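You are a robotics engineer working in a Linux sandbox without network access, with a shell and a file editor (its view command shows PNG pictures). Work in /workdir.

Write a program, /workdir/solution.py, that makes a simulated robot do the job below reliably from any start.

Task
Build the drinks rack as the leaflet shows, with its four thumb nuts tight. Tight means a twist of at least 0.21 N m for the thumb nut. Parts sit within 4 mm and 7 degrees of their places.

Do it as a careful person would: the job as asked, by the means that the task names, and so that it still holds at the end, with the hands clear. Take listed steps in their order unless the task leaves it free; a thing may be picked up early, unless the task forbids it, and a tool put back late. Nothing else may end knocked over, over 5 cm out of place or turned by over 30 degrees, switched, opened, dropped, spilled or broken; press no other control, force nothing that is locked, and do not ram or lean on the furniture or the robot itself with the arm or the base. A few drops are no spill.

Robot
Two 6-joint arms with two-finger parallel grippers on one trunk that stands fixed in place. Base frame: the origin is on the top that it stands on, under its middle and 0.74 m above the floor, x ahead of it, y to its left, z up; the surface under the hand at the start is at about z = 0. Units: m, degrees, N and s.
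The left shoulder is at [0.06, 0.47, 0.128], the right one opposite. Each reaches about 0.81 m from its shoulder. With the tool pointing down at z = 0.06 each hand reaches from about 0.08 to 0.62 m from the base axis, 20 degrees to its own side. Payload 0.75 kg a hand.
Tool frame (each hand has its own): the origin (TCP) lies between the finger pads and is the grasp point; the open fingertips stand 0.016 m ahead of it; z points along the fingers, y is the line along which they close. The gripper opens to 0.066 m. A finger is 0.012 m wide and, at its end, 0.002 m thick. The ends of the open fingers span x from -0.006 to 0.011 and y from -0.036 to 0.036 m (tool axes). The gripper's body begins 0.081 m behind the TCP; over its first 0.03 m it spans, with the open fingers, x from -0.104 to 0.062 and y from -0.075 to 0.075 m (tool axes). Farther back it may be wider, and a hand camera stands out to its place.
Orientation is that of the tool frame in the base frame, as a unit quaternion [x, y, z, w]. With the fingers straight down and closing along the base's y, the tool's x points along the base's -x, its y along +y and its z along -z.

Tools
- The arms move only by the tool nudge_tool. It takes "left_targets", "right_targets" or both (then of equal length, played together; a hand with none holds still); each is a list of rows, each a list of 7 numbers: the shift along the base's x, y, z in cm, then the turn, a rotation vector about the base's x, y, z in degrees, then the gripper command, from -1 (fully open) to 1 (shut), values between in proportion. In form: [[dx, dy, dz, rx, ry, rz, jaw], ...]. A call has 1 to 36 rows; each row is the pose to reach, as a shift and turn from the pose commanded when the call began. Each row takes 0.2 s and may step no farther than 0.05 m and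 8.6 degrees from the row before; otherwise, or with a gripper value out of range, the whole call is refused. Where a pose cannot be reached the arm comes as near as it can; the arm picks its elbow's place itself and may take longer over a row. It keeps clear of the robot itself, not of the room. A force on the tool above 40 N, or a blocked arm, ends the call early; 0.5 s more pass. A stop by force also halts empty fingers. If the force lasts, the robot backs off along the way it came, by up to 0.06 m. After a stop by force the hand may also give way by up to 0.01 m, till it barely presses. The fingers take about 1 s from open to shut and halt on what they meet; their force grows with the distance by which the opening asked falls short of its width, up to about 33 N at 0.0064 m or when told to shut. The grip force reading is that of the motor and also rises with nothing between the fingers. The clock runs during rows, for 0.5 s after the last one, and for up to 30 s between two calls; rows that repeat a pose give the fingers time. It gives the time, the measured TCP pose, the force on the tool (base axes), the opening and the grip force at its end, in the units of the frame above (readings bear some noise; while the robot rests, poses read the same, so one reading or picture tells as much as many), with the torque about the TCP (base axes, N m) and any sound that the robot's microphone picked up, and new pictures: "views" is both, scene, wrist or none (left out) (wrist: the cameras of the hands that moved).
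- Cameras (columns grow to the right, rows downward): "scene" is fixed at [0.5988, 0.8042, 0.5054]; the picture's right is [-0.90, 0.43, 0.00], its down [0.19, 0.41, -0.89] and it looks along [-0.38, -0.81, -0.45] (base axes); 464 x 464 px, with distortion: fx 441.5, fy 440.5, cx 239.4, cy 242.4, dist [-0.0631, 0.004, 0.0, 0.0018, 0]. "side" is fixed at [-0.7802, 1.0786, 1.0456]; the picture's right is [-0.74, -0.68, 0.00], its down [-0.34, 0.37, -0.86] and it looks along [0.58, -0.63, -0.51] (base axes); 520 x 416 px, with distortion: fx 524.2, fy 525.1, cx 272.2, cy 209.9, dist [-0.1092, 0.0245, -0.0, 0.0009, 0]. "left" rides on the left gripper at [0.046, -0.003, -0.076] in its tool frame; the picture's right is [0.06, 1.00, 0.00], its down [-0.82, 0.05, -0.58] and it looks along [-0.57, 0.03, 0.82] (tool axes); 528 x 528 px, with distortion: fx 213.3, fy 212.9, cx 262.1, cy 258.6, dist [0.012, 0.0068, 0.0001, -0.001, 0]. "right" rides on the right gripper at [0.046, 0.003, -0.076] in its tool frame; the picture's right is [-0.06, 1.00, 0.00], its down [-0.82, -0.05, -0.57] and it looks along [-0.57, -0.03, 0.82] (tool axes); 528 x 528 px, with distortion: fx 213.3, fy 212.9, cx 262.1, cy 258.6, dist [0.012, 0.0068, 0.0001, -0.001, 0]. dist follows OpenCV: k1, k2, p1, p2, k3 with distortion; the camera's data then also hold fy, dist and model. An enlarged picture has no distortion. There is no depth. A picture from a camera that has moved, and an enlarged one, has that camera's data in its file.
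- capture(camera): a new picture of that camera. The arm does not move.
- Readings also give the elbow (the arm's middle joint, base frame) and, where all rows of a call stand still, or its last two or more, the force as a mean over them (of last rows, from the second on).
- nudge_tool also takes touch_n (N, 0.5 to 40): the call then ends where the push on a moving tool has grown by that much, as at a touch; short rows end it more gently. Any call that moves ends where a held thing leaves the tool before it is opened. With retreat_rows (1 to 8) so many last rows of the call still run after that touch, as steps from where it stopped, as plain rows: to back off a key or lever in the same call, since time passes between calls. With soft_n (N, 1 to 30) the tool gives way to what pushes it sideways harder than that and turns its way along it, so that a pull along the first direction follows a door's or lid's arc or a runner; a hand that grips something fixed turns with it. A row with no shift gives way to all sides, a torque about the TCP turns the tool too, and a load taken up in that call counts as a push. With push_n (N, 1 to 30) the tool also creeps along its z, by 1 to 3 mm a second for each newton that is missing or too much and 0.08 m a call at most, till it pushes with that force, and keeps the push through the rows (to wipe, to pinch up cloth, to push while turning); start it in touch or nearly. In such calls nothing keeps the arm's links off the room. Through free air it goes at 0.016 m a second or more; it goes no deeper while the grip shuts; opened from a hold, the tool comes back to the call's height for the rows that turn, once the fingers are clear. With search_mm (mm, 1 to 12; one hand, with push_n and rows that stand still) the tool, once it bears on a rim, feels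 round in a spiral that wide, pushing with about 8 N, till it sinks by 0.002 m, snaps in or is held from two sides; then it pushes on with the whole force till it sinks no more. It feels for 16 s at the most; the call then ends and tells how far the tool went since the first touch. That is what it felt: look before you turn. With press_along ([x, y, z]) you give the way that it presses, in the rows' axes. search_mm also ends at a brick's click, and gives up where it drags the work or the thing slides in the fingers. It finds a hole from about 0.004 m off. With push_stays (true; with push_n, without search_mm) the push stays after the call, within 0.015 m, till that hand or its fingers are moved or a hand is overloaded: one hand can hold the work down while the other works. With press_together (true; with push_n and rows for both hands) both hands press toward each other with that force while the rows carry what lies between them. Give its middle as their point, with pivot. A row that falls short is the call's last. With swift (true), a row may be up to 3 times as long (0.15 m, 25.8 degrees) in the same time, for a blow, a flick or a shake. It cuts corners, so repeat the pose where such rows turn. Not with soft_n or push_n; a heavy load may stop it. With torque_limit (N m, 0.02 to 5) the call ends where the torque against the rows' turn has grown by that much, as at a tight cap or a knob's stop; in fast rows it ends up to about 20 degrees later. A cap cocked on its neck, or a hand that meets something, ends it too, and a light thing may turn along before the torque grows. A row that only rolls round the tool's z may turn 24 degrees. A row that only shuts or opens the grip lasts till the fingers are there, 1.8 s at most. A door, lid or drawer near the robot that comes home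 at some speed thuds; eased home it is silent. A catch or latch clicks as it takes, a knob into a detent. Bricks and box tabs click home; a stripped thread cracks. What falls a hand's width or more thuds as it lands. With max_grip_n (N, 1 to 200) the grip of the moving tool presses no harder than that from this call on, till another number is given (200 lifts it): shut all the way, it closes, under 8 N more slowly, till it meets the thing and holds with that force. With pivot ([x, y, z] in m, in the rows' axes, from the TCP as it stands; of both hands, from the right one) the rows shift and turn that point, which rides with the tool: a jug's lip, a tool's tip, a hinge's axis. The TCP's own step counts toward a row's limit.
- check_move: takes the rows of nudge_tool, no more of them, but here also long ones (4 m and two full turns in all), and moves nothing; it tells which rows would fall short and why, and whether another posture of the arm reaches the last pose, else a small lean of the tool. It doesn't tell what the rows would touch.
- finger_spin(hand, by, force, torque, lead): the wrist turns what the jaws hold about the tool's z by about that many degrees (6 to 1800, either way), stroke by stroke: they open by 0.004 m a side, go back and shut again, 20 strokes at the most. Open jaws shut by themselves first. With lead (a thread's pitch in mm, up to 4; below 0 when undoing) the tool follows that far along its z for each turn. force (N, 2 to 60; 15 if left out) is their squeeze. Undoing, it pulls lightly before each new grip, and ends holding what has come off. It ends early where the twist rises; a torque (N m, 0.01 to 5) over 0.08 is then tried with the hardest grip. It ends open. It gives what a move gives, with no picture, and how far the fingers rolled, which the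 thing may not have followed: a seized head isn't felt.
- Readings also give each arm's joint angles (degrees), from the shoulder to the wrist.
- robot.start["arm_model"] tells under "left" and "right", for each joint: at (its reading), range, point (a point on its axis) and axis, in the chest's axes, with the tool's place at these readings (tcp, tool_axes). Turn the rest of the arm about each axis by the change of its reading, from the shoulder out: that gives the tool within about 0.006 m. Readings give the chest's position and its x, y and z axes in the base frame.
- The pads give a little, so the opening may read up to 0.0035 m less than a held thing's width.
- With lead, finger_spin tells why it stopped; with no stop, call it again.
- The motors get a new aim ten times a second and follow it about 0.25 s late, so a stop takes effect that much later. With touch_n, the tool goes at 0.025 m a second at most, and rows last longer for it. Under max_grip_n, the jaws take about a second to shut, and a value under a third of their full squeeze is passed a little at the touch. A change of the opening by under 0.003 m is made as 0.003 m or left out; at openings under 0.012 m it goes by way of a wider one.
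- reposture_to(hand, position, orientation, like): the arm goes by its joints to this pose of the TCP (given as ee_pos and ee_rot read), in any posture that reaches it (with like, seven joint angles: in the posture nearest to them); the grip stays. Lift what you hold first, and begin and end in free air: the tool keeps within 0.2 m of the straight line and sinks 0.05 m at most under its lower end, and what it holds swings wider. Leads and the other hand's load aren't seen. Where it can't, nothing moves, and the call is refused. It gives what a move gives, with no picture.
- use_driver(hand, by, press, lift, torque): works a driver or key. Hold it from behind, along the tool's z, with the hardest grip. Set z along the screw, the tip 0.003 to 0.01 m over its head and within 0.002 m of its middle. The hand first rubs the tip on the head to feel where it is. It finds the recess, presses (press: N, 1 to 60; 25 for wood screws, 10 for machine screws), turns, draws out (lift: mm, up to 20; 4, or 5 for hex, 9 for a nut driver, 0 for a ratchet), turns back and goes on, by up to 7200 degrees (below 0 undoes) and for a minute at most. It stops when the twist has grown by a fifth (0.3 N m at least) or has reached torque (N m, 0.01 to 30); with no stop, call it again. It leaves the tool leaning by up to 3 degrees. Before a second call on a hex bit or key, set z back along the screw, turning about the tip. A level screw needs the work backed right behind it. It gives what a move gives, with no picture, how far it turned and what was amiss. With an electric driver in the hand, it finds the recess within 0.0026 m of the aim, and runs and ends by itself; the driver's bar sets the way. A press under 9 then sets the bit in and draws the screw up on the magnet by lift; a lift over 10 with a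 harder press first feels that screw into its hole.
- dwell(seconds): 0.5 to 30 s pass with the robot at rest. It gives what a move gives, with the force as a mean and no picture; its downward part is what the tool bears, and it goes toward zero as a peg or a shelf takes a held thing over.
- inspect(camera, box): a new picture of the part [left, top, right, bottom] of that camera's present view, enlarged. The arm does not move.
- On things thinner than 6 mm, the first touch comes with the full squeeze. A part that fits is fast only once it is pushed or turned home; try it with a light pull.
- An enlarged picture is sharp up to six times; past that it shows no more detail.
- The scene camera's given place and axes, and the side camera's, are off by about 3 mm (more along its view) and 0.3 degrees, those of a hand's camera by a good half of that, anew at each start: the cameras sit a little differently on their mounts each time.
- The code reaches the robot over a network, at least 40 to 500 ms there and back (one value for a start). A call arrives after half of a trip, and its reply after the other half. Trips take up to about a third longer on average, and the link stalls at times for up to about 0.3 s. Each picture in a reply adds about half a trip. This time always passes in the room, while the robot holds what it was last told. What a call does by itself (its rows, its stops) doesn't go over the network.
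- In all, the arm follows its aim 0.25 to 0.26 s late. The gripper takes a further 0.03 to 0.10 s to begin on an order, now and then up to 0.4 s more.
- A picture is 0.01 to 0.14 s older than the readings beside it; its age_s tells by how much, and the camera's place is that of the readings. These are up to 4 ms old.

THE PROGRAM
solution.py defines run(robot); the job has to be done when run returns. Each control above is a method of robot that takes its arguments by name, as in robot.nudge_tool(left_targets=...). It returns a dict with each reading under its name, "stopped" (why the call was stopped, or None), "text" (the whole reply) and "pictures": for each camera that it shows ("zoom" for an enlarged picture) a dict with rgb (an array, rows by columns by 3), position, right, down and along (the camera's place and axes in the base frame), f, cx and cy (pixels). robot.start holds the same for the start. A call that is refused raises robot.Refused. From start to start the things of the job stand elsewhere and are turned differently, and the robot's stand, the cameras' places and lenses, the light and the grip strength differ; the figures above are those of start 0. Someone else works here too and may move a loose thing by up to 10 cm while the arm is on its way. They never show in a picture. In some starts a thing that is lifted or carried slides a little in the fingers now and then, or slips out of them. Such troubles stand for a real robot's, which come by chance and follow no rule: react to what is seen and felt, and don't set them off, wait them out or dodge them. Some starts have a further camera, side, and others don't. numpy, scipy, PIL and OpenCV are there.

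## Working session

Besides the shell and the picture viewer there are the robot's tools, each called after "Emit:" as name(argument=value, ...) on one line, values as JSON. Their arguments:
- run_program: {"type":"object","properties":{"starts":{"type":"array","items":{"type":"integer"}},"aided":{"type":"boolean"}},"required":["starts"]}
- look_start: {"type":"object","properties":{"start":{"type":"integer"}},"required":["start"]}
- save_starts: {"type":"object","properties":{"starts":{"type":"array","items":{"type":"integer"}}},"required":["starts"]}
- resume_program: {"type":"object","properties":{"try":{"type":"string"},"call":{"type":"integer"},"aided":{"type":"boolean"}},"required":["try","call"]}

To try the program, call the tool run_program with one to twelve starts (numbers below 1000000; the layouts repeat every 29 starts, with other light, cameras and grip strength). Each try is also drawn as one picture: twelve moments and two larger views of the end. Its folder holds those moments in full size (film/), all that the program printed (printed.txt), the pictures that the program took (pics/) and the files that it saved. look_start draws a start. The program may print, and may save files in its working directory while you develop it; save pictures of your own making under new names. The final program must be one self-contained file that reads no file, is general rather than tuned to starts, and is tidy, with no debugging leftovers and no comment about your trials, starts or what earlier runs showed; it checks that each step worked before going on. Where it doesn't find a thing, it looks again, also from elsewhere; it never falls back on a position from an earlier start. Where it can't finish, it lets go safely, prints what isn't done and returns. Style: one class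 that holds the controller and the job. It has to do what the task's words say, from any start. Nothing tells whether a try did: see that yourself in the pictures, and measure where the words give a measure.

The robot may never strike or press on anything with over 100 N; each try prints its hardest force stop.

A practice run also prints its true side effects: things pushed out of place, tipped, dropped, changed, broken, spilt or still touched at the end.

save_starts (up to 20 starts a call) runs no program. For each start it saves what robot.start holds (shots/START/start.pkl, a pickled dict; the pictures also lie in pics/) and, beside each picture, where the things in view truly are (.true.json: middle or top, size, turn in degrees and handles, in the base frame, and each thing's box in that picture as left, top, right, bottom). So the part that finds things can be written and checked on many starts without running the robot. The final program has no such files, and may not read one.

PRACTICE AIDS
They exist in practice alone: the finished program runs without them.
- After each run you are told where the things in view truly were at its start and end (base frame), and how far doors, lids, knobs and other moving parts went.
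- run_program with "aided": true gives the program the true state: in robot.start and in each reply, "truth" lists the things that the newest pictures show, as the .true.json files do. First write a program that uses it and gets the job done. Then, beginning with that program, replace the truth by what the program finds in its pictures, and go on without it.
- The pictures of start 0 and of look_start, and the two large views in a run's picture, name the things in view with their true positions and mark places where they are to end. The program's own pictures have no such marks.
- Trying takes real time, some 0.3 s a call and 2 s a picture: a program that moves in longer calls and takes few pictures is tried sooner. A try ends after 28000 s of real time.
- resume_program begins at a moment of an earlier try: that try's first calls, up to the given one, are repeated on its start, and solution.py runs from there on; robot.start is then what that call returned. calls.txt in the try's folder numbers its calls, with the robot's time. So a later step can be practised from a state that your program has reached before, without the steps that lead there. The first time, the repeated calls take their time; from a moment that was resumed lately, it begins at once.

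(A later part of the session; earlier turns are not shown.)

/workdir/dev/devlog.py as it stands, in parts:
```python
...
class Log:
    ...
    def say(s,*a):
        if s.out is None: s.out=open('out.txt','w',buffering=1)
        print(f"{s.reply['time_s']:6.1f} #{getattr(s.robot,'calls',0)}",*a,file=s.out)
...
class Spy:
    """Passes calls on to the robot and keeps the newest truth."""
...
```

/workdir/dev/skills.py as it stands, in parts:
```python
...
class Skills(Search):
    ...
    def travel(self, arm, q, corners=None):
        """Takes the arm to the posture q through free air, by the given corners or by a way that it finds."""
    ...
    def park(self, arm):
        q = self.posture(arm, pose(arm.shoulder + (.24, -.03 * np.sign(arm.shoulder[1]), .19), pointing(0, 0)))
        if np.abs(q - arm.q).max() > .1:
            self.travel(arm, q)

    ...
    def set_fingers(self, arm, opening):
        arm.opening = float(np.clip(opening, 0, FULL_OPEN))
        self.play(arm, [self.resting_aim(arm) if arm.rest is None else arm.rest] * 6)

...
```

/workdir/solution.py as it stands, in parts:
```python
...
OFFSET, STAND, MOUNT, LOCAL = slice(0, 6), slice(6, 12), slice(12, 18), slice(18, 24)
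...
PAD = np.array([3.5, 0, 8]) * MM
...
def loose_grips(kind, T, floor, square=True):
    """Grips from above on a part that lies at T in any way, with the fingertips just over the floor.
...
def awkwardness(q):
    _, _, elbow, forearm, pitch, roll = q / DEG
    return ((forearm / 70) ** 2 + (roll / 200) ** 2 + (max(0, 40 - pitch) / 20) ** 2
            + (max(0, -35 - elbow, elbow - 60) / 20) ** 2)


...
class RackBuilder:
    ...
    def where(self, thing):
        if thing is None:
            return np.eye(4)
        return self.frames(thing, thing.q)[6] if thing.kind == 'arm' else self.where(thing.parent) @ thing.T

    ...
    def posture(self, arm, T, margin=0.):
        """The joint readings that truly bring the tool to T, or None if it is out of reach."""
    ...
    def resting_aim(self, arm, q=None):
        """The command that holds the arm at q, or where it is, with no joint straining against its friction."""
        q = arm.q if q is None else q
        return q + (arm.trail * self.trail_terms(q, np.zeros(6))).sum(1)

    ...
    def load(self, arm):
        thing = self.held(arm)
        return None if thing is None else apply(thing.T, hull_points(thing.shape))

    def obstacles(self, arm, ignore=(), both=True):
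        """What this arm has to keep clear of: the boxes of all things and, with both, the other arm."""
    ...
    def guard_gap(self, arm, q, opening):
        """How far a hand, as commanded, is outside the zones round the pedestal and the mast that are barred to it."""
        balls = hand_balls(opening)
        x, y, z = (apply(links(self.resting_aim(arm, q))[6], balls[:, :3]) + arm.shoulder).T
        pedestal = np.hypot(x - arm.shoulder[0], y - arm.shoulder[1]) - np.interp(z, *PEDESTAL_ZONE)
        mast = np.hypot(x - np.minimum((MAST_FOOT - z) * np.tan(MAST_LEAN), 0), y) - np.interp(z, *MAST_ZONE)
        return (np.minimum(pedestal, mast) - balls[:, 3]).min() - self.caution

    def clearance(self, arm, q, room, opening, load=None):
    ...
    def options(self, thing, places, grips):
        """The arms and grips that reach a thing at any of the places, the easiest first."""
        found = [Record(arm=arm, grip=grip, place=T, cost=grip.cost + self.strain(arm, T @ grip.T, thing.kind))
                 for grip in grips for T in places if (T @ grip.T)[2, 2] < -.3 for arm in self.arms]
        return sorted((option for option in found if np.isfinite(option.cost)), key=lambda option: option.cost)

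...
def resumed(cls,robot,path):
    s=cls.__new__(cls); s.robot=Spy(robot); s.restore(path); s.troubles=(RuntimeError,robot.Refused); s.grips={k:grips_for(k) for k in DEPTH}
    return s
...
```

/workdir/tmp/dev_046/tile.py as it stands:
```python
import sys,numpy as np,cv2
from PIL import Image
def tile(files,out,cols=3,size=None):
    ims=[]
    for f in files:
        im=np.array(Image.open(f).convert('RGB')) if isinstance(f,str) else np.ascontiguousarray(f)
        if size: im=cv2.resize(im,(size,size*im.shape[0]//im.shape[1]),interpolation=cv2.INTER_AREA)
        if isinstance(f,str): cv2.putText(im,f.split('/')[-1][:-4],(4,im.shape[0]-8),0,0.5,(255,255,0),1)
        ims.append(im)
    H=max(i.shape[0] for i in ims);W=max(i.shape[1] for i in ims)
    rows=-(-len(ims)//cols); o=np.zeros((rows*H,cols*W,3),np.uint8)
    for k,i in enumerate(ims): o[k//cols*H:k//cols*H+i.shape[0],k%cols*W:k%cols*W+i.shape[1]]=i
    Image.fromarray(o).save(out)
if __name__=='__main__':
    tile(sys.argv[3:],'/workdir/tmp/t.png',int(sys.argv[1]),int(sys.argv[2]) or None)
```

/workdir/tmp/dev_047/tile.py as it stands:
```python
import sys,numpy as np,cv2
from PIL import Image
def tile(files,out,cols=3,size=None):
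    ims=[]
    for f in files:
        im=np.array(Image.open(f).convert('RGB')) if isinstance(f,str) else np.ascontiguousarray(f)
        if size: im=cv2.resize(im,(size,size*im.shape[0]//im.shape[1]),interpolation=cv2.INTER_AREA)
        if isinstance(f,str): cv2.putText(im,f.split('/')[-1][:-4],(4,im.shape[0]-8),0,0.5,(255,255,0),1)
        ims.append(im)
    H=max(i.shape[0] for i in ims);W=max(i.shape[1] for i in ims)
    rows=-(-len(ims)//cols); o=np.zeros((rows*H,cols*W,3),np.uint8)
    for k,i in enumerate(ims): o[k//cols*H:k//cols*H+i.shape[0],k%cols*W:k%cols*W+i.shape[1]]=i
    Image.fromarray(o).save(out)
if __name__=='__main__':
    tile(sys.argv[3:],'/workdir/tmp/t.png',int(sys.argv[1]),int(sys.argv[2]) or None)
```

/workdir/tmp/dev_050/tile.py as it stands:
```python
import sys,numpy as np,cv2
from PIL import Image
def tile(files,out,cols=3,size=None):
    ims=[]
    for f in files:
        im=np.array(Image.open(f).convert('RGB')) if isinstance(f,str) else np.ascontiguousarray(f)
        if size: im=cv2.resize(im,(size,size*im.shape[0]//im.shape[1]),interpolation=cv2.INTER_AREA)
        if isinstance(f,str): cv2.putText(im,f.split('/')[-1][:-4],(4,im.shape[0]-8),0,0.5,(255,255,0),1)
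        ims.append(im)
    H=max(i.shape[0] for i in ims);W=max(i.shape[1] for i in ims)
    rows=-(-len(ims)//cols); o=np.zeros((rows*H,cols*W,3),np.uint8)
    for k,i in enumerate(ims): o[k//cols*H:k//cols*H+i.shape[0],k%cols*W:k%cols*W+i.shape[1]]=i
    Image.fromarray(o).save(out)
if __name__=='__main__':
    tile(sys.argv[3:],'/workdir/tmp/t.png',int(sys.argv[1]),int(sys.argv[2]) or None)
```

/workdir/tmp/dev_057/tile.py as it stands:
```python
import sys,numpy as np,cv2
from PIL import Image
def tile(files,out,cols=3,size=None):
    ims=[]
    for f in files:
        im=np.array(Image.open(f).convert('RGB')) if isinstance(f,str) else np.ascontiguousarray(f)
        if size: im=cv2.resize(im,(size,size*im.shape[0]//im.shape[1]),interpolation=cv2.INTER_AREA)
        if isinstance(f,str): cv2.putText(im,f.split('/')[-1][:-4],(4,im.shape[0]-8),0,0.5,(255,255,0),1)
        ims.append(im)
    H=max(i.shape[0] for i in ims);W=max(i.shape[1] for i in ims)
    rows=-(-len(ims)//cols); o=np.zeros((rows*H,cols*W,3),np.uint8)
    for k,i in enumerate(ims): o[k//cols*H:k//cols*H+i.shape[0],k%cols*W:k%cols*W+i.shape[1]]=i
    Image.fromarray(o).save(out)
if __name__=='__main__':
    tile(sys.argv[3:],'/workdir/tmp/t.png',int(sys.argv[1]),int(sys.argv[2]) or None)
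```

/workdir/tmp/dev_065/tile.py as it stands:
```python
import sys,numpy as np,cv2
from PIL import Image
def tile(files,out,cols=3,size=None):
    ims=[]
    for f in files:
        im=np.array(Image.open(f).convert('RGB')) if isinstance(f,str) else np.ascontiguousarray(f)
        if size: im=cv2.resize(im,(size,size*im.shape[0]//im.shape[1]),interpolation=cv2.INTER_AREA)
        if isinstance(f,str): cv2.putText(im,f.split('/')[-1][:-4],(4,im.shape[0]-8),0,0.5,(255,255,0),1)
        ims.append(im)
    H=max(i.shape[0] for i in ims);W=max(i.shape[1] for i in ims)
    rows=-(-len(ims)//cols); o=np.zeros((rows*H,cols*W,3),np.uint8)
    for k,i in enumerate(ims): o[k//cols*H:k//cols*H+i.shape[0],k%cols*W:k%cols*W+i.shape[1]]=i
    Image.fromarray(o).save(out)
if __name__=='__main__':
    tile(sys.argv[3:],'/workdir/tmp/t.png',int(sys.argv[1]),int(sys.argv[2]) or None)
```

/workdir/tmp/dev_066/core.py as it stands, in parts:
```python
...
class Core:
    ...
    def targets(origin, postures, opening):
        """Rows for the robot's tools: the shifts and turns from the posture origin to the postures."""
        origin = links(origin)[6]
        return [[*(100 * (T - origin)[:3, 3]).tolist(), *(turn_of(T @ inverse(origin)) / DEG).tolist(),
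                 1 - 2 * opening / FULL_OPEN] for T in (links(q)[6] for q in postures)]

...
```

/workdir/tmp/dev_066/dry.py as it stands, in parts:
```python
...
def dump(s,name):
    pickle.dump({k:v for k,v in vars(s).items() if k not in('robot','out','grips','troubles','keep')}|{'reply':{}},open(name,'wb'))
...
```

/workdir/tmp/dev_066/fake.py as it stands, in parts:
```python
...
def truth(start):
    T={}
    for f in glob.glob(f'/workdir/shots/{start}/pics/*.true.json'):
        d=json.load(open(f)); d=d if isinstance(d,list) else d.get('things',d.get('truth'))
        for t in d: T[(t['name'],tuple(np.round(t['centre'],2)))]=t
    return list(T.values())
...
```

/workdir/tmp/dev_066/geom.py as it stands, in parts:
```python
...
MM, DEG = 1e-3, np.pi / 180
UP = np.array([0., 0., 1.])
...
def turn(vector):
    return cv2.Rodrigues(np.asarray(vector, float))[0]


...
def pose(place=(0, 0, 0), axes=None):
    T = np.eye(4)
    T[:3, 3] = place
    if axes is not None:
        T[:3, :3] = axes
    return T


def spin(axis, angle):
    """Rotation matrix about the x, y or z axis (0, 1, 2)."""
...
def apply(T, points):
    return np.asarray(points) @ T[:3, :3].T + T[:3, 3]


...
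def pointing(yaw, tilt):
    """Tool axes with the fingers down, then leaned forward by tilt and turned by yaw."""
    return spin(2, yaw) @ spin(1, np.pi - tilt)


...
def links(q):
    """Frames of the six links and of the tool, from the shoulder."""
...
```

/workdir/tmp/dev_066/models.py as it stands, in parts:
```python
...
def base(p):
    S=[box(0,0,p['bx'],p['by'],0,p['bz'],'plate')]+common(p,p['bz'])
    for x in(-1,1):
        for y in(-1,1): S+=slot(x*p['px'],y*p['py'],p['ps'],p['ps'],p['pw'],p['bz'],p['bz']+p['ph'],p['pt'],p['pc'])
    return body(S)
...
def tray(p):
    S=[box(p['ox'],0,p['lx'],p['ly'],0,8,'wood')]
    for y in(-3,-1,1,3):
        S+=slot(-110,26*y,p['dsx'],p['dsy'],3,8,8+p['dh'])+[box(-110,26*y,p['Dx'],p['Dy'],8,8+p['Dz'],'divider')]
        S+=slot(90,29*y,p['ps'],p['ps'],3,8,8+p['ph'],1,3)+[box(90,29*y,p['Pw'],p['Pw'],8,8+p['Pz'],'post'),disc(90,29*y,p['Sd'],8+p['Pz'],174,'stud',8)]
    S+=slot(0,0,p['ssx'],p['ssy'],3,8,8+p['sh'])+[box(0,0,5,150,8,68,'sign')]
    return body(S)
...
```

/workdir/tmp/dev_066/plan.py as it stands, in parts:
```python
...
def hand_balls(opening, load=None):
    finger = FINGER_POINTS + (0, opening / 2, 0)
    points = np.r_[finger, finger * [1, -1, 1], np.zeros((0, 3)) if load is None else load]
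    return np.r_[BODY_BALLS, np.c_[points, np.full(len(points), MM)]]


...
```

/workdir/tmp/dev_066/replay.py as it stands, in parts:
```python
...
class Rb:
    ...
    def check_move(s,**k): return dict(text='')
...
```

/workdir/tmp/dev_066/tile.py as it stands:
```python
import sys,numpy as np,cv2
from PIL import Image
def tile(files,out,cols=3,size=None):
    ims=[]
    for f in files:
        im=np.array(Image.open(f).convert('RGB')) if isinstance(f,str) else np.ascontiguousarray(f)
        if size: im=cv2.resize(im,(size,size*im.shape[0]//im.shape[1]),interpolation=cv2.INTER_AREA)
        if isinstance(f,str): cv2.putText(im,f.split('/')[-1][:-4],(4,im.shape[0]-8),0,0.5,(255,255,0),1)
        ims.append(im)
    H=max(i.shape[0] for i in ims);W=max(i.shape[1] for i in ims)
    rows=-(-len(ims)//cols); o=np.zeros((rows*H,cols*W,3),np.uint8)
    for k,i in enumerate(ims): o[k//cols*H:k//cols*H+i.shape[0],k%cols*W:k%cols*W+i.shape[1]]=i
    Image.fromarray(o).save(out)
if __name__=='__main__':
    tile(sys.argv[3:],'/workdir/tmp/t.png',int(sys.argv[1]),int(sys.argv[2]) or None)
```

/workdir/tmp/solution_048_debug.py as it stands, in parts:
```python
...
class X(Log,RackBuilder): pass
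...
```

```bash
cd /workdir && python3 dev/tile.py 3 520 runs/081_start267/fit016.jpg runs/081_start267/fit285.jpg runs/081_start267/fit286.jpg runs/081_start267/fit347.jpg runs/081_start267/fit348.jpg runs/081_start267/fit349.jpg; grep -n "yellow\|pinched\|REPLY\|TROUBLE" runs/048_start122/out.txt | cut -c1-220 | head -40; cat runs/057_start238/printed.txt; grep -n "PINCH" -A12 runs/081_start266/out.txt | cut -c1-200
```

```text
55:  44.0 #25   pic15 left yellow score 0.72 n 72 surprise 0.7 [-0.11 -0.47 -0.3  -0.13  0.03  0.57] 
56:  44.0 #25   pic15 left yellow score 0.70 n 71 surprise 1.9 [-0.14 -0.43 -0.3  -0.1  -4.17  9.63] 
57:  44.0 #25   pic15 left yellow score 0.72 n 72 surprise 0.7 [-0.11 -0.47 -0.3  -0.13  0.03  0.57] 
58:  44.0 #25 FOUND yellow [ 60.54 351.77   0.01]
1194:2075.4 #1310 PINCH yellow left 35 0.037 15.7 [ 0.2  -0.03  0.  ]
1195:2086.3 #1313   pic274 left yellow score 0.82 n 128 surprise 2.1 [ 1.58 -0.72 -0.88 -0.51 -0.36 -0.13] 
1196:2093.3 #1318   pinched 0.0182 [-3.57 -7.92  0.2  -1.73  0.78  0.86]
1197:2094.9 #1319 TROUBLE the yellow slipped out of the fingers
1198:2106.5 #1324   tumbled yellow 1 0.0 [ 42.92 209.13  19.54] [ 0.53 -0.84 -0.07]
1199:2109.9 #1326   tumbled yellow 1 0.002 [ 55.55 300.25  31.93] [-0.9  -0.42 -0.15]
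1201:2116.8 #1328   tumbled yellow 1 0.0 [162.63 689.19  19.26] [ 0.87  0.47 -0.11]
1204:2121.2 #1330   tumbled yellow 1 0.0 [ 53.34 -65.54  19.18] [-0.37  0.46 -0.81]
1207:2126.5 #1332   tumbled yellow 1 0.0 [12.17 71.03 41.57] [ 0.53 -0.74  0.42]
1210:2130.5 #1334   tumbled yellow 1 0.0 [632.39 224.    18.35] [ 0.69 -0.68 -0.23]
1212:2135.7 #1336   tumbled yellow 1 0.119 [ 61.04 296.77  17.17] [-0.92 -0.05 -0.39]
1213:2149.7 #1339   tumbled yellow 2 0.07 [ 55.81 294.26  10.3 ] [-1.   -0.03  0.04]
1214:2149.7 #1340   pic283 left yellow score 0.78 n 197 surprise 3.1 [ -0.01  -3.38   3.24 -13.24   1.1    4.61] 
1215:2149.7 #1340   pic283 left yellow score 0.79 n 197 surprise 3.3 [  0.02  -3.35   3.17 -13.22   1.13   4.67] 
1216:2149.7 #1340 FOUND yellow [ 56.22 295.1    5.82] [-1.   -0.02 -0.  ]
1217:2153.7 #1342   pic284 left yellow score 0.79 n 136 surprise 0.8 [-0.01  0.04 -0.55 -0.36  1.28  0.91] 
1220:2153.7 #1342 EXAMINED yellow [ 56.14 294.8    6.23] [-1.   -0.02  0.02]
1221:2153.7 #1342 PLAN yellow left right tilt 0 0.036 15.5 True [ 71.14 295.13   5.95] [140.  -0.   0.]
1222:2165.7 #1345   pic285 left yellow score 0.84 n 153 surprise 1.2 [-0.35 -0.39 -1.08 -0.32 -0.1   0.77] 
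1223:2167.9 #1347   pic286 left yellow score 0.79 n 160 surprise 1.3 [-0.01 -0.2  -0.42 -0.35  0.2   0.88] 
1226:2175.7 #1355   pic287 left yellow score 0.81 n 199 surprise 2.2 [-0.36  2.23  1.1   6.19  0.61  1.11] 
1228:2180.6 #1357   pic288 left yellow score 0.74 n 117 surprise 0.9 [-0.16  0.04 -0.02 -1.91 -0.    0.08] 
1229:2180.6 #1357   pic288 left yellow score 0.74 n 117 surprise 2.0 [-0.45  6.08 -0.12 -1.9   0.02  0.09] 
1230:2180.6 #1357   pic288 left yellow score 0.70 n 120 surprise 3.9 [-0.75 12.18 -0.49 -7.87 -0.28 -0.13] 
1231:2180.6 #1357   pic288 left yellow score 0.27 n 172 surprise 3.0 [-0.41  9.1  -6.61 -2.4  -0.03 -0.12] REJECT
1232:2180.6 #1357   pic288 left yellow score 0.20 n 186 surprise 3.6 [ -0.23   9.29 -10.72  -3.63  -0.1   -0.12] REJECT
1234:2185.8 #1359   pic289 right yellow score 0.96 n 124 surprise 3.2 [-0.82 -0.11 -0.52  1.91 -0.14 -1.36] 
1236:2189.1 #1361   pic290 right yellow score 0.86 n 99 surprise 2.5 [-0.14 -1.08 -0.72  0.24  0.16 -0.48] 
1239:2210.2 #1373   pic291 right yellow score 0.83 n 181 surprise 1.3 [ 0.39  2.09  2.61  1.42 -0.06 -0.37] 
1243:2214.5 #1376   pic292 right yellow score 0.88 n 184 surprise 0.2 [ 0.03  0.01  0.27 -0.17 -0.05  0.  ] 
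1246:2223.4 #1381   pic293 right yellow score 0.83 n 165 surprise 1.2 [ 1.22 -0.16 -0.96 -0.92  0.03 -0.05] 
1247:2223.4 #1381   pic293 right yellow score 0.82 n 165 surprise 4.0 [ 1.16 -3.73  2.14 -1.04  0.04 -0.03] 
1249:2223.4 #1381 PLAN yellow right right tilt 0 0.012 0.0 False [139.76   0.52   0.38] [ 242.38 -157.17  172.03]
1250:2228.2 #1383   pic294 right yellow score 0.92 n 143 surprise 1.9 [-0.72  0.08  1.15 -0.14  0.41  0.38] 
1251:2230.4 #1385   pic295 right yellow score 0.93 n 149 surprise 1.2 [ 0.24 -0.07  0.63  0.26  0.14  0.16] 
1254:2238.2 #1393   pic296 right yellow score 0.79 n 189 surprise 0.7 [ 0.11 -0.37 -0.87  1.18  0.1   0.25] 
Trying again: the nut is not where it was.
Trying again: the yellow tag does not sit in its place.
The rack is built.
1320:2191.1 #1383 PINCH red right 20 0.036 11.7 [ 0.23 -0.    0.  ]
1321-2203.9 #1386   pic282 right red score 0.77 n 158 surprise 1.5 [-0.1   1.53  0.18 -0.58  0.06 -0.04] 
1322-2210.8 #1391   pinched 0.0347 [ 1.09  2.09 -0.18 -0.07 -0.01 -0.02]
1323-2220.1 #1395   pic283 right red score 0.85 n 180 surprise 0.5 [ 0.43  0.06 -1.42 -0.36 -0.13 -0.15] 
1324-2220.1 #1395   in hand [ 2.98  0.   -0.61  0.17 -0.4  -0.09]
1325-2223.0 #1396   entered [ 0.91  0.13  1.46 -0.1   0.01 -0.53] [0.7, 0.3, 0.5]
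1326-2224.5 #1397   seated [ 0.45  1.23  1.21  0.45  0.11 -0.3 ] [2.1, 3.3, 5.9]
1327-2224.5 #1398   pic284 right red score 0.96 n 93 surprise 0.1 [ 0.01 -0.09  0.2   0.07  0.01  0.01] 
1328-2224.5 #1398   in hand [ 2.94  0.01 -0.4   0.16 -0.33 -0.08]
1329-2224.5 #1398   short [ 0.68  1.64  1.24  0.39  0.18 -0.36]
1330-2238.8 #1404   pic285 right red score 0.94 n 202 surprise 1.8 [ 0.73  1.29 -0.15  0.55 -1.86 -0.44] 
1331-2238.8 #1404   pic285 right red score 0.96 n 168 surprise 3.4 [ 0.62 -3.53  1.45  0.92 -0.01  0.03] 
1332-2238.8 #1404   placed [-0.26 -0.35  0.97  0.82 -0.86 -1.58]
```

View /workdir/tmp/t.png

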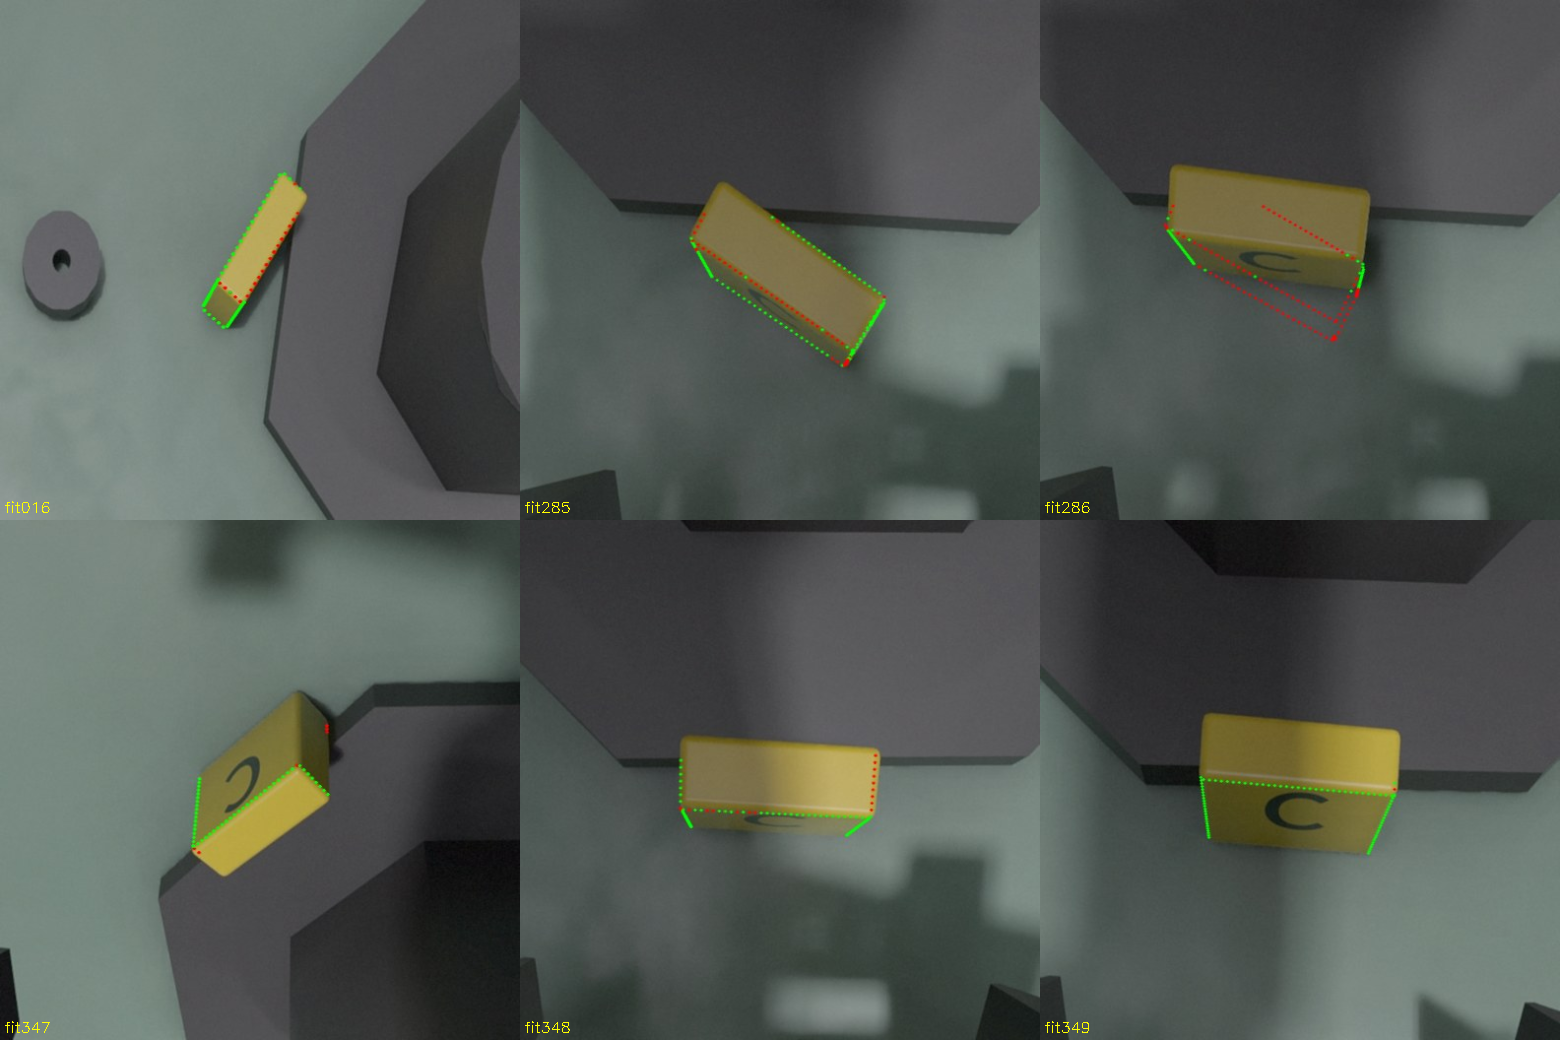

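```bash
cd /workdir && for d in 039_start5 039_start6 044_start102 045_start3 046_start8 047_start113 048_start121 048_start122 048_start128 054_start226 056_start13 081_start266; do echo == $d; grep -A3 PINCH runs/$d/out.txt | grep "PINCH\|pinched\|REPLY" | cut -c1-170 | head -8; done; ls shots | head -50 | tr '\n' ' '; ls shots/6 shots/6/pics; cat dev/cm.py; cat dev/fake.py
```

```text
== 039_start5
  76.5 #47 PINCH red right [0.03 0.04 0.  ] -0.0026952523016166704
  91.2 #53   pinched 0.0355 [ 0.07  1.37  0.31  0.09 -0.17  0.21]
== 039_start6
  88.9 #45 PINCH yellow left [-0.   -0.05  0.  ] -0.008723093769876539
 110.3 #52   REPLY left None ["left hand out of reach, approached as far as the arm can: row 2 (row 2: the arm would meet the robot's body; short by 0.004 m and 0.0 degre
== 044_start102
1708.2 #903 PINCH nut left [-0.01 -0.05  0.  ] 0.008972047850220752
1729.3 #910   pinched 0.0264 [ 0.2   1.03 -0.21  0.1  -0.08 -0.19]
== 045_start3
 197.3 #107 PINCH blue right 0 0.03 1.1 [ 0.12 -0.    0.01]
 211.9 #114   pinched 0.029 [-2.33  0.19 -0.42 -0.19  0.22 -0.04]
== 046_start8
 135.1 #72 PINCH green left -20 0.047 7.6 [0.18 0.02 0.01]
 148.3 #79   pinched 0.0 [1.08 2.2  0.45 0.09 0.18 0.13]
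 153.2 #82 PINCH green left 20 0.047 5.7 [ 0.15 -0.01  0.01]
== 047_start113
1559.3 #963 PINCH nut right 20 0.028 1.1 [ 0.14 -0.09  0.  ]
1568.8 #970   pinched 0.0272 [ 0.78  1.77 -1.05  0.12 -0.05 -0.11]
== 048_start121
1990.2 #1283 PINCH red right 20 0.036 12.1 [0.23 0.03 0.  ]
2000.5 #1291   pinched 0.0348 [ 0.6   1.9  -0.01  0.01 -0.06  0.06]
== 048_start122
2075.4 #1310 PINCH yellow left 35 0.037 15.7 [ 0.2  -0.03  0.  ]
2093.3 #1318   pinched 0.0182 [-3.57 -7.92  0.2  -1.73  0.78  0.86]
== 048_start128
1615.0 #1003 PINCH nut left 20 0.028 6.1 [ 0.11 -0.    0.  ]
1629.8 #1011   pinched 0.0269 [-2.12 -0.06  0.17  0.08  0.17  0.23]
== 054_start226
 512.9 #16 PINCH post left 0 0.028 4.0 [ 0.16 -0.19  0.01]
 532.9 #24   pinched 0.0193 [ 1.22 -0.49  0.09  0.11 -0.16  0.  ]
== 056_start13
 615.2 #367 PINCH post right 0 0.058 2.4 [ 0.22 -0.02  0.01]
 633.9 #375   pinched 0.0198 [-1.89 -0.02 -0.31  0.11  0.55 -0.51]
== 081_start266
2191.1 #1383 PINCH red right 20 0.036 11.7 [ 0.23 -0.    0.  ]
2210.8 #1391   pinched 0.0347 [ 1.09  2.09 -0.18 -0.07 -0.01 -0.02]
0 1 10 11 115 12 122 124 127 13 14 15 16 17 18 19 2 20 21 22 23 24 241 246 248 25 252 253 254 255 256 257 258 259 26 260 261 262 263 27 28 3 4 5 6 7 8 9 shots/6:
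pics
start.pkl

shots/6/pics:
000_left.json
000_left.png
000_left.true.json
000_right.json
000_right.png
000_right.true.json
000_scene.json
000_scene.png
000_scene.true.json
000_side.json
000_side.png
000_side.true.json
from job import *
import pickle,re,collections
np.set_printoptions(precision=1,suppress=True,linewidth=200)
out,sh=pickle.load(open('/workdir/runs/032_start6/cm.pkl','rb'))
c=collections.Counter(re.sub(r'[-\d.]+','#',o[5])[:200] for o in out)
for k,v in c.most_common(6): print(v,repr(k))
rows=[]
for name,q,T,g,n,t in out:
    bad=bool(re.search(rf"row {n}: the arm would meet",t)) or ("robot's body" in t and f'{n}' in t)
    rows.append((g*1000,"robot's body" in t,abs(T[1,3])>.22))
rows=np.array(rows)
for ped in (1,0):
    for lo in range(-5,45,5):
        m=(rows[:,0]>=lo)&(rows[:,0]<lo+5)&(rows[:,2]==ped); print(ped,lo,m.sum(),rows[m,1].sum(),end=' | ')
    print()
F=[];Y=[];S=[]
for name,q,T,g,n,t in out:
    if abs(T[1,3])<.22 or ('short' in t and 'body' not in t): continue
    s0=sh[name=='right']; L=pose(s0)@np.array(links(q)); f={}
    pts=dict(tip=(0,0,.016),tcp=(0,0,0),f40=(0,0,-.04),b=(0,0,-.095),b13=(0,0,-.13),b16=(0,0,-.16),w=(0,0,-.2),cam=(.048,0,-.085),mot=(-.096,0,-.11),mot2=(-.06,0,-.12))
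    for k,p in pts.items():
        P=apply(L[6],p); f['r_'+k]=np.hypot(*(P-s0)[:2]); f['d_'+k]=np.linalg.norm(P-s0)
    for k,y,z in (('rail',.075,-.095),('fing',.03,0),('fing2',.045,-.06)):
        P=apply(L[6],[(0,y,z),(0,-y,z)]); f['r_'+k]=np.hypot(*(P-s0)[:,:2].T).min(); f['d_'+k]=np.linalg.norm(P-s0,axis=1).min()
    for j in range(6): f[f'q{j}']=q[j]; f[f'aq{j}']=abs(q[j])
    f['z']=T[2,3]; f['g']=g
    F.append(list(f.values())); Y.append('body' in t); m=re.search(r'short by ([\d.]+)',t); S.append(float(m[1]) if m else 0)
F=np.array(F);Y=np.array(Y);K=list(f); print(len(Y),Y.sum())
left=np.ones(len(Y),bool)
for it in range(6):
    best=[]
    for j,k in enumerate(K):
        for sg in (1,-1):
            v=sg*F[:,j]
            for th in np.unique(v[left]):
                m=left&(v<=th); best.append((Y[m].sum()-4*(~Y[m]).sum(),k,sg,sg*th,Y[m].sum(),(~Y[m]).sum(),j,th))
    best.sort(reverse=True); b=best[0]; print(b[:6]); left&=~(b[2]*F[:,b[6]]<=b[7]); print('  left',Y[left].sum(),(~Y[left]).sum())
"""Offline stand-in: a layout from the saved truth, with an ideal robot."""
import pickle,json,glob
from plan import *
class R: pass
def truth(start):
    T={}
    for f in glob.glob(f'/workdir/shots/{start}/pics/*.true.json'):
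        d=json.load(open(f)); d=d if isinstance(d,list) else d.get('things',d.get('truth'))
        for t in d: T[(t['name'],tuple(np.round(t['centre'],2)))]=t
    return list(T.values())
def populate(s,tr,sd=4):
    sg=[t for t in tr if 'sign' in t['name']][0]['centre']
    s.base=s.new_thing('base',pose([sg[0]-.045,sg[1]+.325,0]),doubts(sd,.1,.03,1))
    s.tray=s.new_thing('tray',pose([sg[0],sg[1],0]),doubts(sd,.1,.03,1))
    s.leaflet=s.new_thing('leaflet',s.base.T@pose((.185,0,0),spin(1,30*DEG)),doubts(5,.5,.5,1))
    for k,P in(('divider',TRAY_DIVIDERS),('post',TRAY_POSTS),('sign',[(0,0)])):
        for p in P: s.new_thing(k,pose(np.r_[p,8]*MM),doubts(.5,.1,.3,.5),s.tray)
    for t in tr:
        c=np.array(t['centre'])*[1,1,0]
        if 'tag' in t['name']: s.new_thing(t['name'].split()[0],pose(c,spin(2,(t['yaw']+90)*DEG)),doubts(sd,.1,.1,3))
        if 'deck' in t['name']: s.deck=s.new_thing('deck',pose(c,spin(2,(t['yaw']+90)*DEG)),doubts(sd,.1,.1,2))
        if 'nut' in t['name']: s.new_thing('nut',pose(c),doubts(sd,.1,.1,1))
```

```bash
cd /workdir/dev && python3 - <<'E'
from fake import *
rows=[]
for st in range(29):
    tr=truth(st); S=pickle.load(open(f'/workdir/shots/{st}/start.pkl','rb'))
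    sh={n:np.add(S['chest position'],S['arm_model'][n]['point'][1]) for n in('left','right')}
    for t in tr:
        if 'tag' in t['name'] or 'nut' in t['name']:
            c=np.array(t['centre'][:2])
            for n,p in list(sh.items())+[('mast',np.zeros(3))]:
                d=c-p[:2]; r=np.linalg.norm(d)
                if r<(.16 if n!='mast' else .11): rows.append((round(r*1000),st,n,t['name'],c.round(3).tolist(),t['yaw'],round((t['yaw']-np.degrees(np.arctan2(d[1],d[0]))+90)%180-90)))
for r in sorted(rows): print(r)
E
grep -n "pedestal\|housing\|'foot'\|mast" shapes.py; cat /workdir/runs/032_start6/solution.py | tail -40; sed -n 1,60p geom.py
```

```text
(85, 22, 'mast', 'orange bay tag', [0.085, 0.004], 178.0, -5)
(90, 11, 'mast', 'blue bay tag', [0.007, -0.09], 58.0, -36)
(105, 17, 'mast', 'yellow bay tag', [0.087, 0.059], 157.0, -57)
(108, 0, 'mast', 'green bay tag', [0.064, 0.087], 23.0, -31)
(117, 6, 'left', 'yellow bay tag', [0.055, 0.353], -31.0, 62)
(125, 5, 'right', 'red bay tag', [0.13, -0.367], 141.0, 85)
(138, 18, 'right', 'blue bay tag', [0.198, -0.462], 124.0, -59)
(143, 28, 'right', 'orange bay tag', [0.08, -0.328], -11.0, 87)
(146, 8, 'left', 'green bay tag', [0.201, 0.434], 31.0, 45)
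(153, 22, 'right', 'blue bay tag', [0.016, -0.323], -60.0, 13)
(155, 7, 'right', 'purple bay tag', [0.119, -0.327], 87.0, 19)
(160, 15, 'right', 'orange bay tag', [0.084, -0.312], 161.0, 80)
89:    pedestal=shape(*spokes((200, 0, 9), (132, 9, 78), (108, 78, 165))),
90:    housing=shape(block(-135, 0, 140, 130, 0, 58, 'unknown')),
92:    mast=shape(disc(0, 0, 40, 0, 800, 'unknown', 8)),
def resumed(cls,robot,path):
    s=cls.__new__(cls); s.robot=Spy(robot); s.restore(path); s.troubles=(RuntimeError,robot.Refused); s.grips={k:grips_for(k) for k in DEPTH}
    return s
def _peek(s,point,name,half=22):
    p=s.robot.start['pictures'].get('scene') or s.robot.capture(camera='scene')['pictures']['scene']
    u=apply(inverse(s.camera_pose(p)),point); u=u[:2]/u[2]; u=u*(1-.063*(u@u))*p['f']+[p['cx'],p['cy']]
    x,y=np.clip(u,half,463-half).astype(int).tolist()
    Image.fromarray(s.robot.inspect(camera='scene',box=[x-half,y-half,x+half,y+half])['pictures']['zoom']['rgb']).save(name+'.png')
Log.peek=_peek

class X(Log,RackBuilder): pass
cv2.setNumThreads(1)
def run(robot):
    s=X(Spy(robot)); rng=np.random.default_rng(1); out=[]
    try:
        s.base.T=s.tray.T=pose((5,5,0))
        for arm in s.arms: s.park(arm)
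        for arm in s.arms:
            room=s.obstacles(arm,both=False)
            for f in ('centres','axes','halves'): setattr(room,f,getattr(room,f)[1:])
            n=0
            while n<230:
                c=arm.shoulder*[1,1,0] if n%4 else np.zeros(3)
                a=rng.uniform(-2.3,2.3); r=rng.uniform(.1,.23) if n%4 else rng.uniform(.06,.17)
                side=-np.sign(arm.shoulder[1])
                p=c+r*(np.array([np.sin(a),side*np.cos(a),0]) if n%4 else np.array([np.cos(a*.7),np.sin(a*.7),0]))+[0,0,rng.uniform(.018,.08)]
                T=pose(p,pointing(rng.uniform(0,2*np.pi),rng.uniform(-25,25)*DEG))
                q=s.posture(arm,T,3*DEG); q2=s.posture(arm,raised(T,.12),3*DEG)
                if q is None or q2 is None: continue
                g=s.clearance(arm,q,room,.04)
                if not -.005<g<.045: continue
                n+=1; o=links(arm.aim)[6]; rows=[]
                for k in s.between(arm.aim,q2,.12)+[q]:
                    L=links(k)[6]; rows.append([*(100*(L-o)[:3,3]).tolist(),*(turn_of(L@inverse(o))/DEG).tolist(),1-2*.04/.066])
                try: t=robot.check_move(**{arm.name+'_targets':rows})
                except robot.Refused as e: t={'text':'REFUSED '+str(e)}
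                if n<3: s.say({k:v for k,v in t.items() if k!='pictures'})
                out.append((arm.name,q,T,g,len(rows),t['text']))
        pickle.dump((out,[a.shoulder for a in s.arms]),open('cm.pkl','wb'))
    except Exception: s.say(traceback.format_exc())
from contextlib import suppress
from functools import cache
from heapq import heappop, heappush
from itertools import chain, islice, product, takewhile, zip_longest
from types import SimpleNamespace as Record

import cv2
import numpy as np
from scipy.spatial import ConvexHull
from scipy.spatial.distance import cdist
from scipy.spatial.transform import Rotation

MM, DEG = 1e-3, np.pi / 180
UP = np.array([0., 0., 1.])


# ---------------------------------------------------------------- poses

def unit(vectors):
    return vectors / (np.linalg.norm(vectors, axis=-1, keepdims=True) + 1e-12)


def turn(vector):
    return cv2.Rodrigues(np.asarray(vector, float))[0]


def turn_of(matrix):
    return Rotation.from_matrix(matrix[:3, :3]).as_rotvec()


def pose(place=(0, 0, 0), axes=None):
    T = np.eye(4)
    T[:3, 3] = place
    if axes is not None:
        T[:3, :3] = axes
    return T


def spin(axis, angle):
    """Rotation matrix about the x, y or z axis (0, 1, 2)."""
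    R, i, j = np.eye(3), (axis + 1) % 3, (axis + 2) % 3
    R[i, i] = R[j, j] = np.cos(angle)
    R[j, i] = np.sin(angle)
    R[i, j] = -R[j, i]
    return R


def inverse(T):
    return pose(-T[:3, :3].T @ T[:3, 3], T[:3, :3].T)


def apply(T, points):
    return np.asarray(points) @ T[:3, :3].T + T[:3, 3]


def twist(step, centre=np.zeros(3)):
    """The motion that turns by step[3:] about centre and shifts by step[:3]."""
    R = turn(step[3:])
    return pose(centre - R @ centre + step[:3], R)
```

```bash
cd /workdir && python3 dev/build.py debug >/dev/null; cp solution.py tmp/dbg.py; cat > tmp/p6.py <<'E'
import sys; sys.path.insert(0,'/workdir/tmp')
import dbg; from dbg import *
import __main__
class R: start={}; Refused=Exception
for path in sys.argv[1:]:
    s=resumed(X,R(),path); s.log=lambda *a:None
    tag=next(t for t in s.everything if t.kind=='yellow'); here=s.where(tag); arm=s.left
    print(path,here[:3,3]*1000,np.degrees(np.arctan2(here[1,1],here[0,1])),'stand',arm.errors[STAND]*U,'off',arm.errors[OFFSET]/DEG,'shoulder',arm.shoulder,'caution',s.caution)
    room=s.obstacles(arm,[tag],both=False); room.guarded=False
    out=[]
    for yaw,tilt,shift,z,roll in product((0,180),range(-70,71,10),(0,-10,10,-14,14,-17,17),(12,20,25),(0,-10,10,-20,20)):
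        axes=spin(1,roll*DEG)@pointing((yaw+90)*DEG,tilt*DEG)
        T=here@pose(np.array((0,shift,z))*MM-axes@PAD,axes); q=s.posture(arm,T,3*DEG)
        if q is None: continue
        out.append((round(s.guard_gap(arm,q,.02)*1000,1),round(s.clearance(arm,q,room,.02)*1000,1),yaw,tilt,shift,z,roll,round(awkwardness(q),1)))
    for r in (0,10,20):
        print('roll',r)
        for o in sorted([o for o in out if abs(o[6])==r and o[1]>0],reverse=True)[:6]: print('  ',o)
    takes=s.options(tag,[here],loose_grips('yellow',here,0,False)); L=[]
    for t in takes:
        q=s.posture(t.arm,here@t.grip.T); g=s.guard_gap(t.arm,q,t.grip.width+.01)
        y=t.grip.T[:3,1]
        L.append((round(t.cost+max(8-g/MM,0),1),round(g*1000,1),t.grip.tilt,round(t.grip.width*1000),round(np.degrees(np.arctan2(y[0],y[1]))%180),(apply(t.grip.T,PAD)*1000).round().tolist()))
    for o in sorted(L)[:10]: print(o)
    T=here@takes[0].grip.T; q=s.posture(arm,T); print('cmd-true',(apply(links(s.resting_aim(arm,q))[6],PAD)+arm.shoulder-apply(T,PAD))*1000)
E
ls runs/048_start122 | grep state | tail -4; python3 tmp/p6.py runs/081_start267/state1421.pkl runs/048_start122/state1310.pkl; grep -n "def pointing" -A8 dev/geom.py
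```

```text
state589.pkl
state766.pkl
state78.pkl
state953.pkl
runs/081_start267/state1421.pkl [ 56.75 352.59   0.  ] 148.78184811338457 stand [-4.38  1.74 -0.02  0.31  0.24 -0.1 ] off [-0.8   0.   -0.77  0.05 -1.26  0.09] shoulder [0.06 0.47 0.13] caution 0
roll 0
   (np.float64(-10.2), np.float64(3.7), 180, -50, -17, 25, 0, np.float64(0.1))
   (np.float64(-10.6), np.float64(1.3), 180, -40, -17, 12, 0, np.float64(0.1))
   (np.float64(-10.7), np.float64(14.3), 180, -40, -17, 25, 0, np.float64(0.1))
   (np.float64(-10.7), np.float64(13.7), 0, 40, -17, 25, 0, np.float64(0.7))
   (np.float64(-10.7), np.float64(9.3), 180, -40, -17, 20, 0, np.float64(0.1))
   (np.float64(-10.7), np.float64(8.7), 0, 40, -17, 20, 0, np.float64(0.7))
roll 10
   (np.float64(-9.0), np.float64(12.3), 0, 60, -17, 25, -10, np.float64(0.7))
   (np.float64(-9.0), np.float64(7.3), 0, 60, -17, 20, -10, np.float64(0.7))
   (np.float64(-9.7), np.float64(2.0), 180, -50, -17, 25, 10, np.float64(0.1))
   (np.float64(-10.1), np.float64(6.8), 0, 50, -17, 20, -10, np.float64(0.7))
   (np.float64(-10.1), np.float64(1.9), 180, -50, -17, 25, -10, np.float64(0.1))
   (np.float64(-10.2), np.float64(11.8), 0, 50, -17, 25, -10, np.float64(0.7))
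roll 20
   (np.float64(-8.2), np.float64(5.7), 0, 60, -17, 20, -20, np.float64(0.6))
   (np.float64(-8.3), np.float64(10.7), 0, 60, -17, 25, -20, np.float64(0.6))
   (np.float64(-9.5), np.float64(0.3), 180, -50, -17, 25, -20, np.float64(0.1))
   (np.float64(-9.6), np.float64(10.2), 0, 50, -17, 25, -20, np.float64(0.6))
   (np.float64(-9.6), np.float64(5.2), 0, 50, -17, 20, -20, np.float64(0.6))
   (np.float64(-9.8), np.float64(0.3), 180, -50, -17, 25, 20, np.float64(0.1))
(np.float64(20.3), np.float64(-8.6), 20, 37, 150, [0.0, -10.0, 15.0])
(np.float64(21.8), np.float64(-9.1), 35, 37, 150, [0.0, -10.0, 15.0])
(np.float64(22.4), np.float64(-8.4), 50, 37, 150, [0.0, -10.0, 15.0])
(np.float64(23.1), np.float64(-9.9), 20, 33, 135, [0.0, -10.0, 15.0])
(np.float64(23.9), np.float64(-12.5), 20, 37, 150, [-0.0, -0.0, 15.0])
(np.float64(24.5), np.float64(-10.4), 35, 33, 135, [0.0, -10.0, 15.0])
(np.float64(25.1), np.float64(-9.5), 50, 33, 135, [0.0, -10.0, 15.0])
(np.float64(25.4), np.float64(-13.0), 35, 37, 150, [0.0, 0.0, 15.0])
(np.float64(25.9), np.float64(-16.2), 35, 12, 90, [-0.0, -10.0, 15.0])
(np.float64(25.9), np.float64(-15.7), 20, 37, 165, [-3.0, -0.0, 15.0])
cmd-true [ 7.16  5.2  -0.26]
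runs/048_start122/state1310.pkl [ 56.93 350.94   0.  ] 148.87417657199774 stand [-3.78 -0.53  0.68  0.27  0.32 -0.11] off [-0.92  0.04 -0.75  0.02 -1.23  0.22] shoulder [0.06 0.47 0.13] caution 0
roll 0
   (np.float64(-6.7), np.float64(3.6), 180, -50, -17, 25, 0, np.float64(0.1))
   (np.float64(-6.8), np.float64(0.6), 0, 40, -17, 12, 0, np.float64(0.7))
   (np.float64(-6.9), np.float64(8.6), 0, 40, -17, 20, 0, np.float64(0.7))
   (np.float64(-7.0), np.float64(13.6), 0, 40, -17, 25, 0, np.float64(0.7))
   (np.float64(-7.0), np.float64(1.3), 180, -40, -17, 12, 0, np.float64(0.1))
   (np.float64(-7.1), np.float64(14.3), 180, -40, -17, 25, 0, np.float64(0.1))
roll 10
   (np.float64(-5.5), np.float64(7.3), 0, 60, -17, 20, -10, np.float64(0.7))
   (np.float64(-5.6), np.float64(12.3), 0, 60, -17, 25, -10, np.float64(0.7))
   (np.float64(-6.3), np.float64(2.0), 180, -50, -17, 25, 10, np.float64(0.1))
   (np.float64(-6.4), np.float64(6.8), 0, 50, -17, 20, -10, np.float64(0.7))
   (np.float64(-6.5), np.float64(11.8), 0, 50, -17, 25, -10, np.float64(0.7))
   (np.float64(-6.7), np.float64(1.8), 180, -50, -17, 25, -10, np.float64(0.1))
roll 20
   (np.float64(-4.9), np.float64(5.6), 0, 60, -17, 20, -20, np.float64(0.6))
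   (np.float64(-5.0), np.float64(10.6), 0, 60, -17, 25, -20, np.float64(0.6))
   (np.float64(-6.1), np.float64(10.2), 0, 50, -17, 25, -20, np.float64(0.6))
   (np.float64(-6.1), np.float64(5.2), 0, 50, -17, 20, -20, np.float64(0.6))
   (np.float64(-6.2), np.float64(0.2), 180, -50, -17, 25, -20, np.float64(0.1))
   (np.float64(-6.5), np.float64(0.3), 180, -50, -17, 25, 20, np.float64(0.1))
(np.float64(17.3), np.float64(-5.6), 20, 37, 150, [-0.0, -10.0, 15.0])
(np.float64(18.6), np.float64(-6.0), 35, 37, 150, [0.0, -10.0, 15.0])
(np.float64(19.5), np.float64(-5.4), 50, 37, 150, [-0.0, -10.0, 15.0])
(np.float64(20.4), np.float64(-7.2), 20, 33, 135, [0.0, -10.0, 15.0])
(np.float64(20.8), np.float64(-9.3), 20, 37, 150, [0.0, -0.0, 15.0])
(np.float64(21.7), np.float64(-7.6), 35, 33, 135, [0.0, -10.0, 15.0])
(np.float64(22.1), np.float64(-9.7), 35, 37, 150, [0.0, -0.0, 15.0])
(np.float64(22.5), np.float64(-11.3), 50, 12, 90, [-0.0, -10.0, 15.0])
(np.float64(22.6), np.float64(-7.0), 50, 33, 135, [-0.0, -10.0, 15.0])
(np.float64(22.7), np.float64(-13.0), 35, 12, 90, [-0.0, -10.0, 15.0])
cmd-true [ 6.39  4.62 -0.27]
70:def pointing(yaw, tilt):
71-    """Tool axes with the fingers down, then leaned forward by tilt and turned by yaw."""
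72-    return spin(2, yaw) @ spin(1, np.pi - tilt)
73-
74-
75-# ---------------------------------------------------------------- arm
76-
77-UPPER_ARM, FOREARM, HAND = np.array([.0596, 0, .3]), .3, .1998
78-TOOL_AXES = spin(1, np.pi / 2)
```

```bash
cd /workdir && cat > tmp/tail_cm.py <<'E'
def run(robot):
    s=X(Spy(robot)); rng=np.random.default_rng(1); out=[]
    try:
        s.base.T=s.tray.T=pose((5,5,0)); arm=s.left
        for a in s.arms: s.park(a)
        s.travel(arm,s.posture(arm,pose(arm.shoulder*[1,1,0]+(.03,-.2,.2),pointing(-80*DEG,-15*DEG))))
        for opening in (0,.02,.046):
            s.set_fingers(arm,opening); n=0
            while n<260:
                az=rng.uniform(-125,-30)*DEG; out_=np.array([np.cos(az),np.sin(az),0]); z=rng.uniform(.008,.05)
                lean=rng.uniform(0,70)*DEG; way=rng.normal()*40*DEG
                axes=turn(spin(2,az+way)[:,1]*lean)@pointing(az+rng.uniform(-np.pi,np.pi),0)
                Ts=[pose(arm.shoulder*[1,1,0]+r*out_+z*UP-axes@(0,0,.016),axes) for r in np.arange(.15,.08,-.002)+opening/2*abs(axes[:,1]@out_)]
                qs=[s.posture(arm,T,2*DEG) for T in Ts]
                if any(q is None for q in qs[:26]) or apply(Ts[0],hand_balls(opening)[:,:3])[:,2].min()<.002: continue
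                qs=list(takewhile(lambda q:q is not None,qs))[:33]; n+=1
                path=[arm.aim+(qs[0]-arm.aim)*k/3 for k in (1,2)]+qs
                try: t=robot.check_move(left_targets=s.targets(arm.aim,path,opening))
                except robot.Refused as e: t={'text':'REFUSED '+str(e)}
                if n<4: s.say({k:v for k,v in t.items() if k!='pictures'})
                out.append((opening,az,z,qs,t['text']))
        pickle.dump((out,arm.shoulder),open('cm.pkl','wb'))
    except Exception: s.say(traceback.format_exc()); print(traceback.format_exc())
E
python3 dev/build.py debug tmp/tail_cm.py
```

```text
(no output)
```

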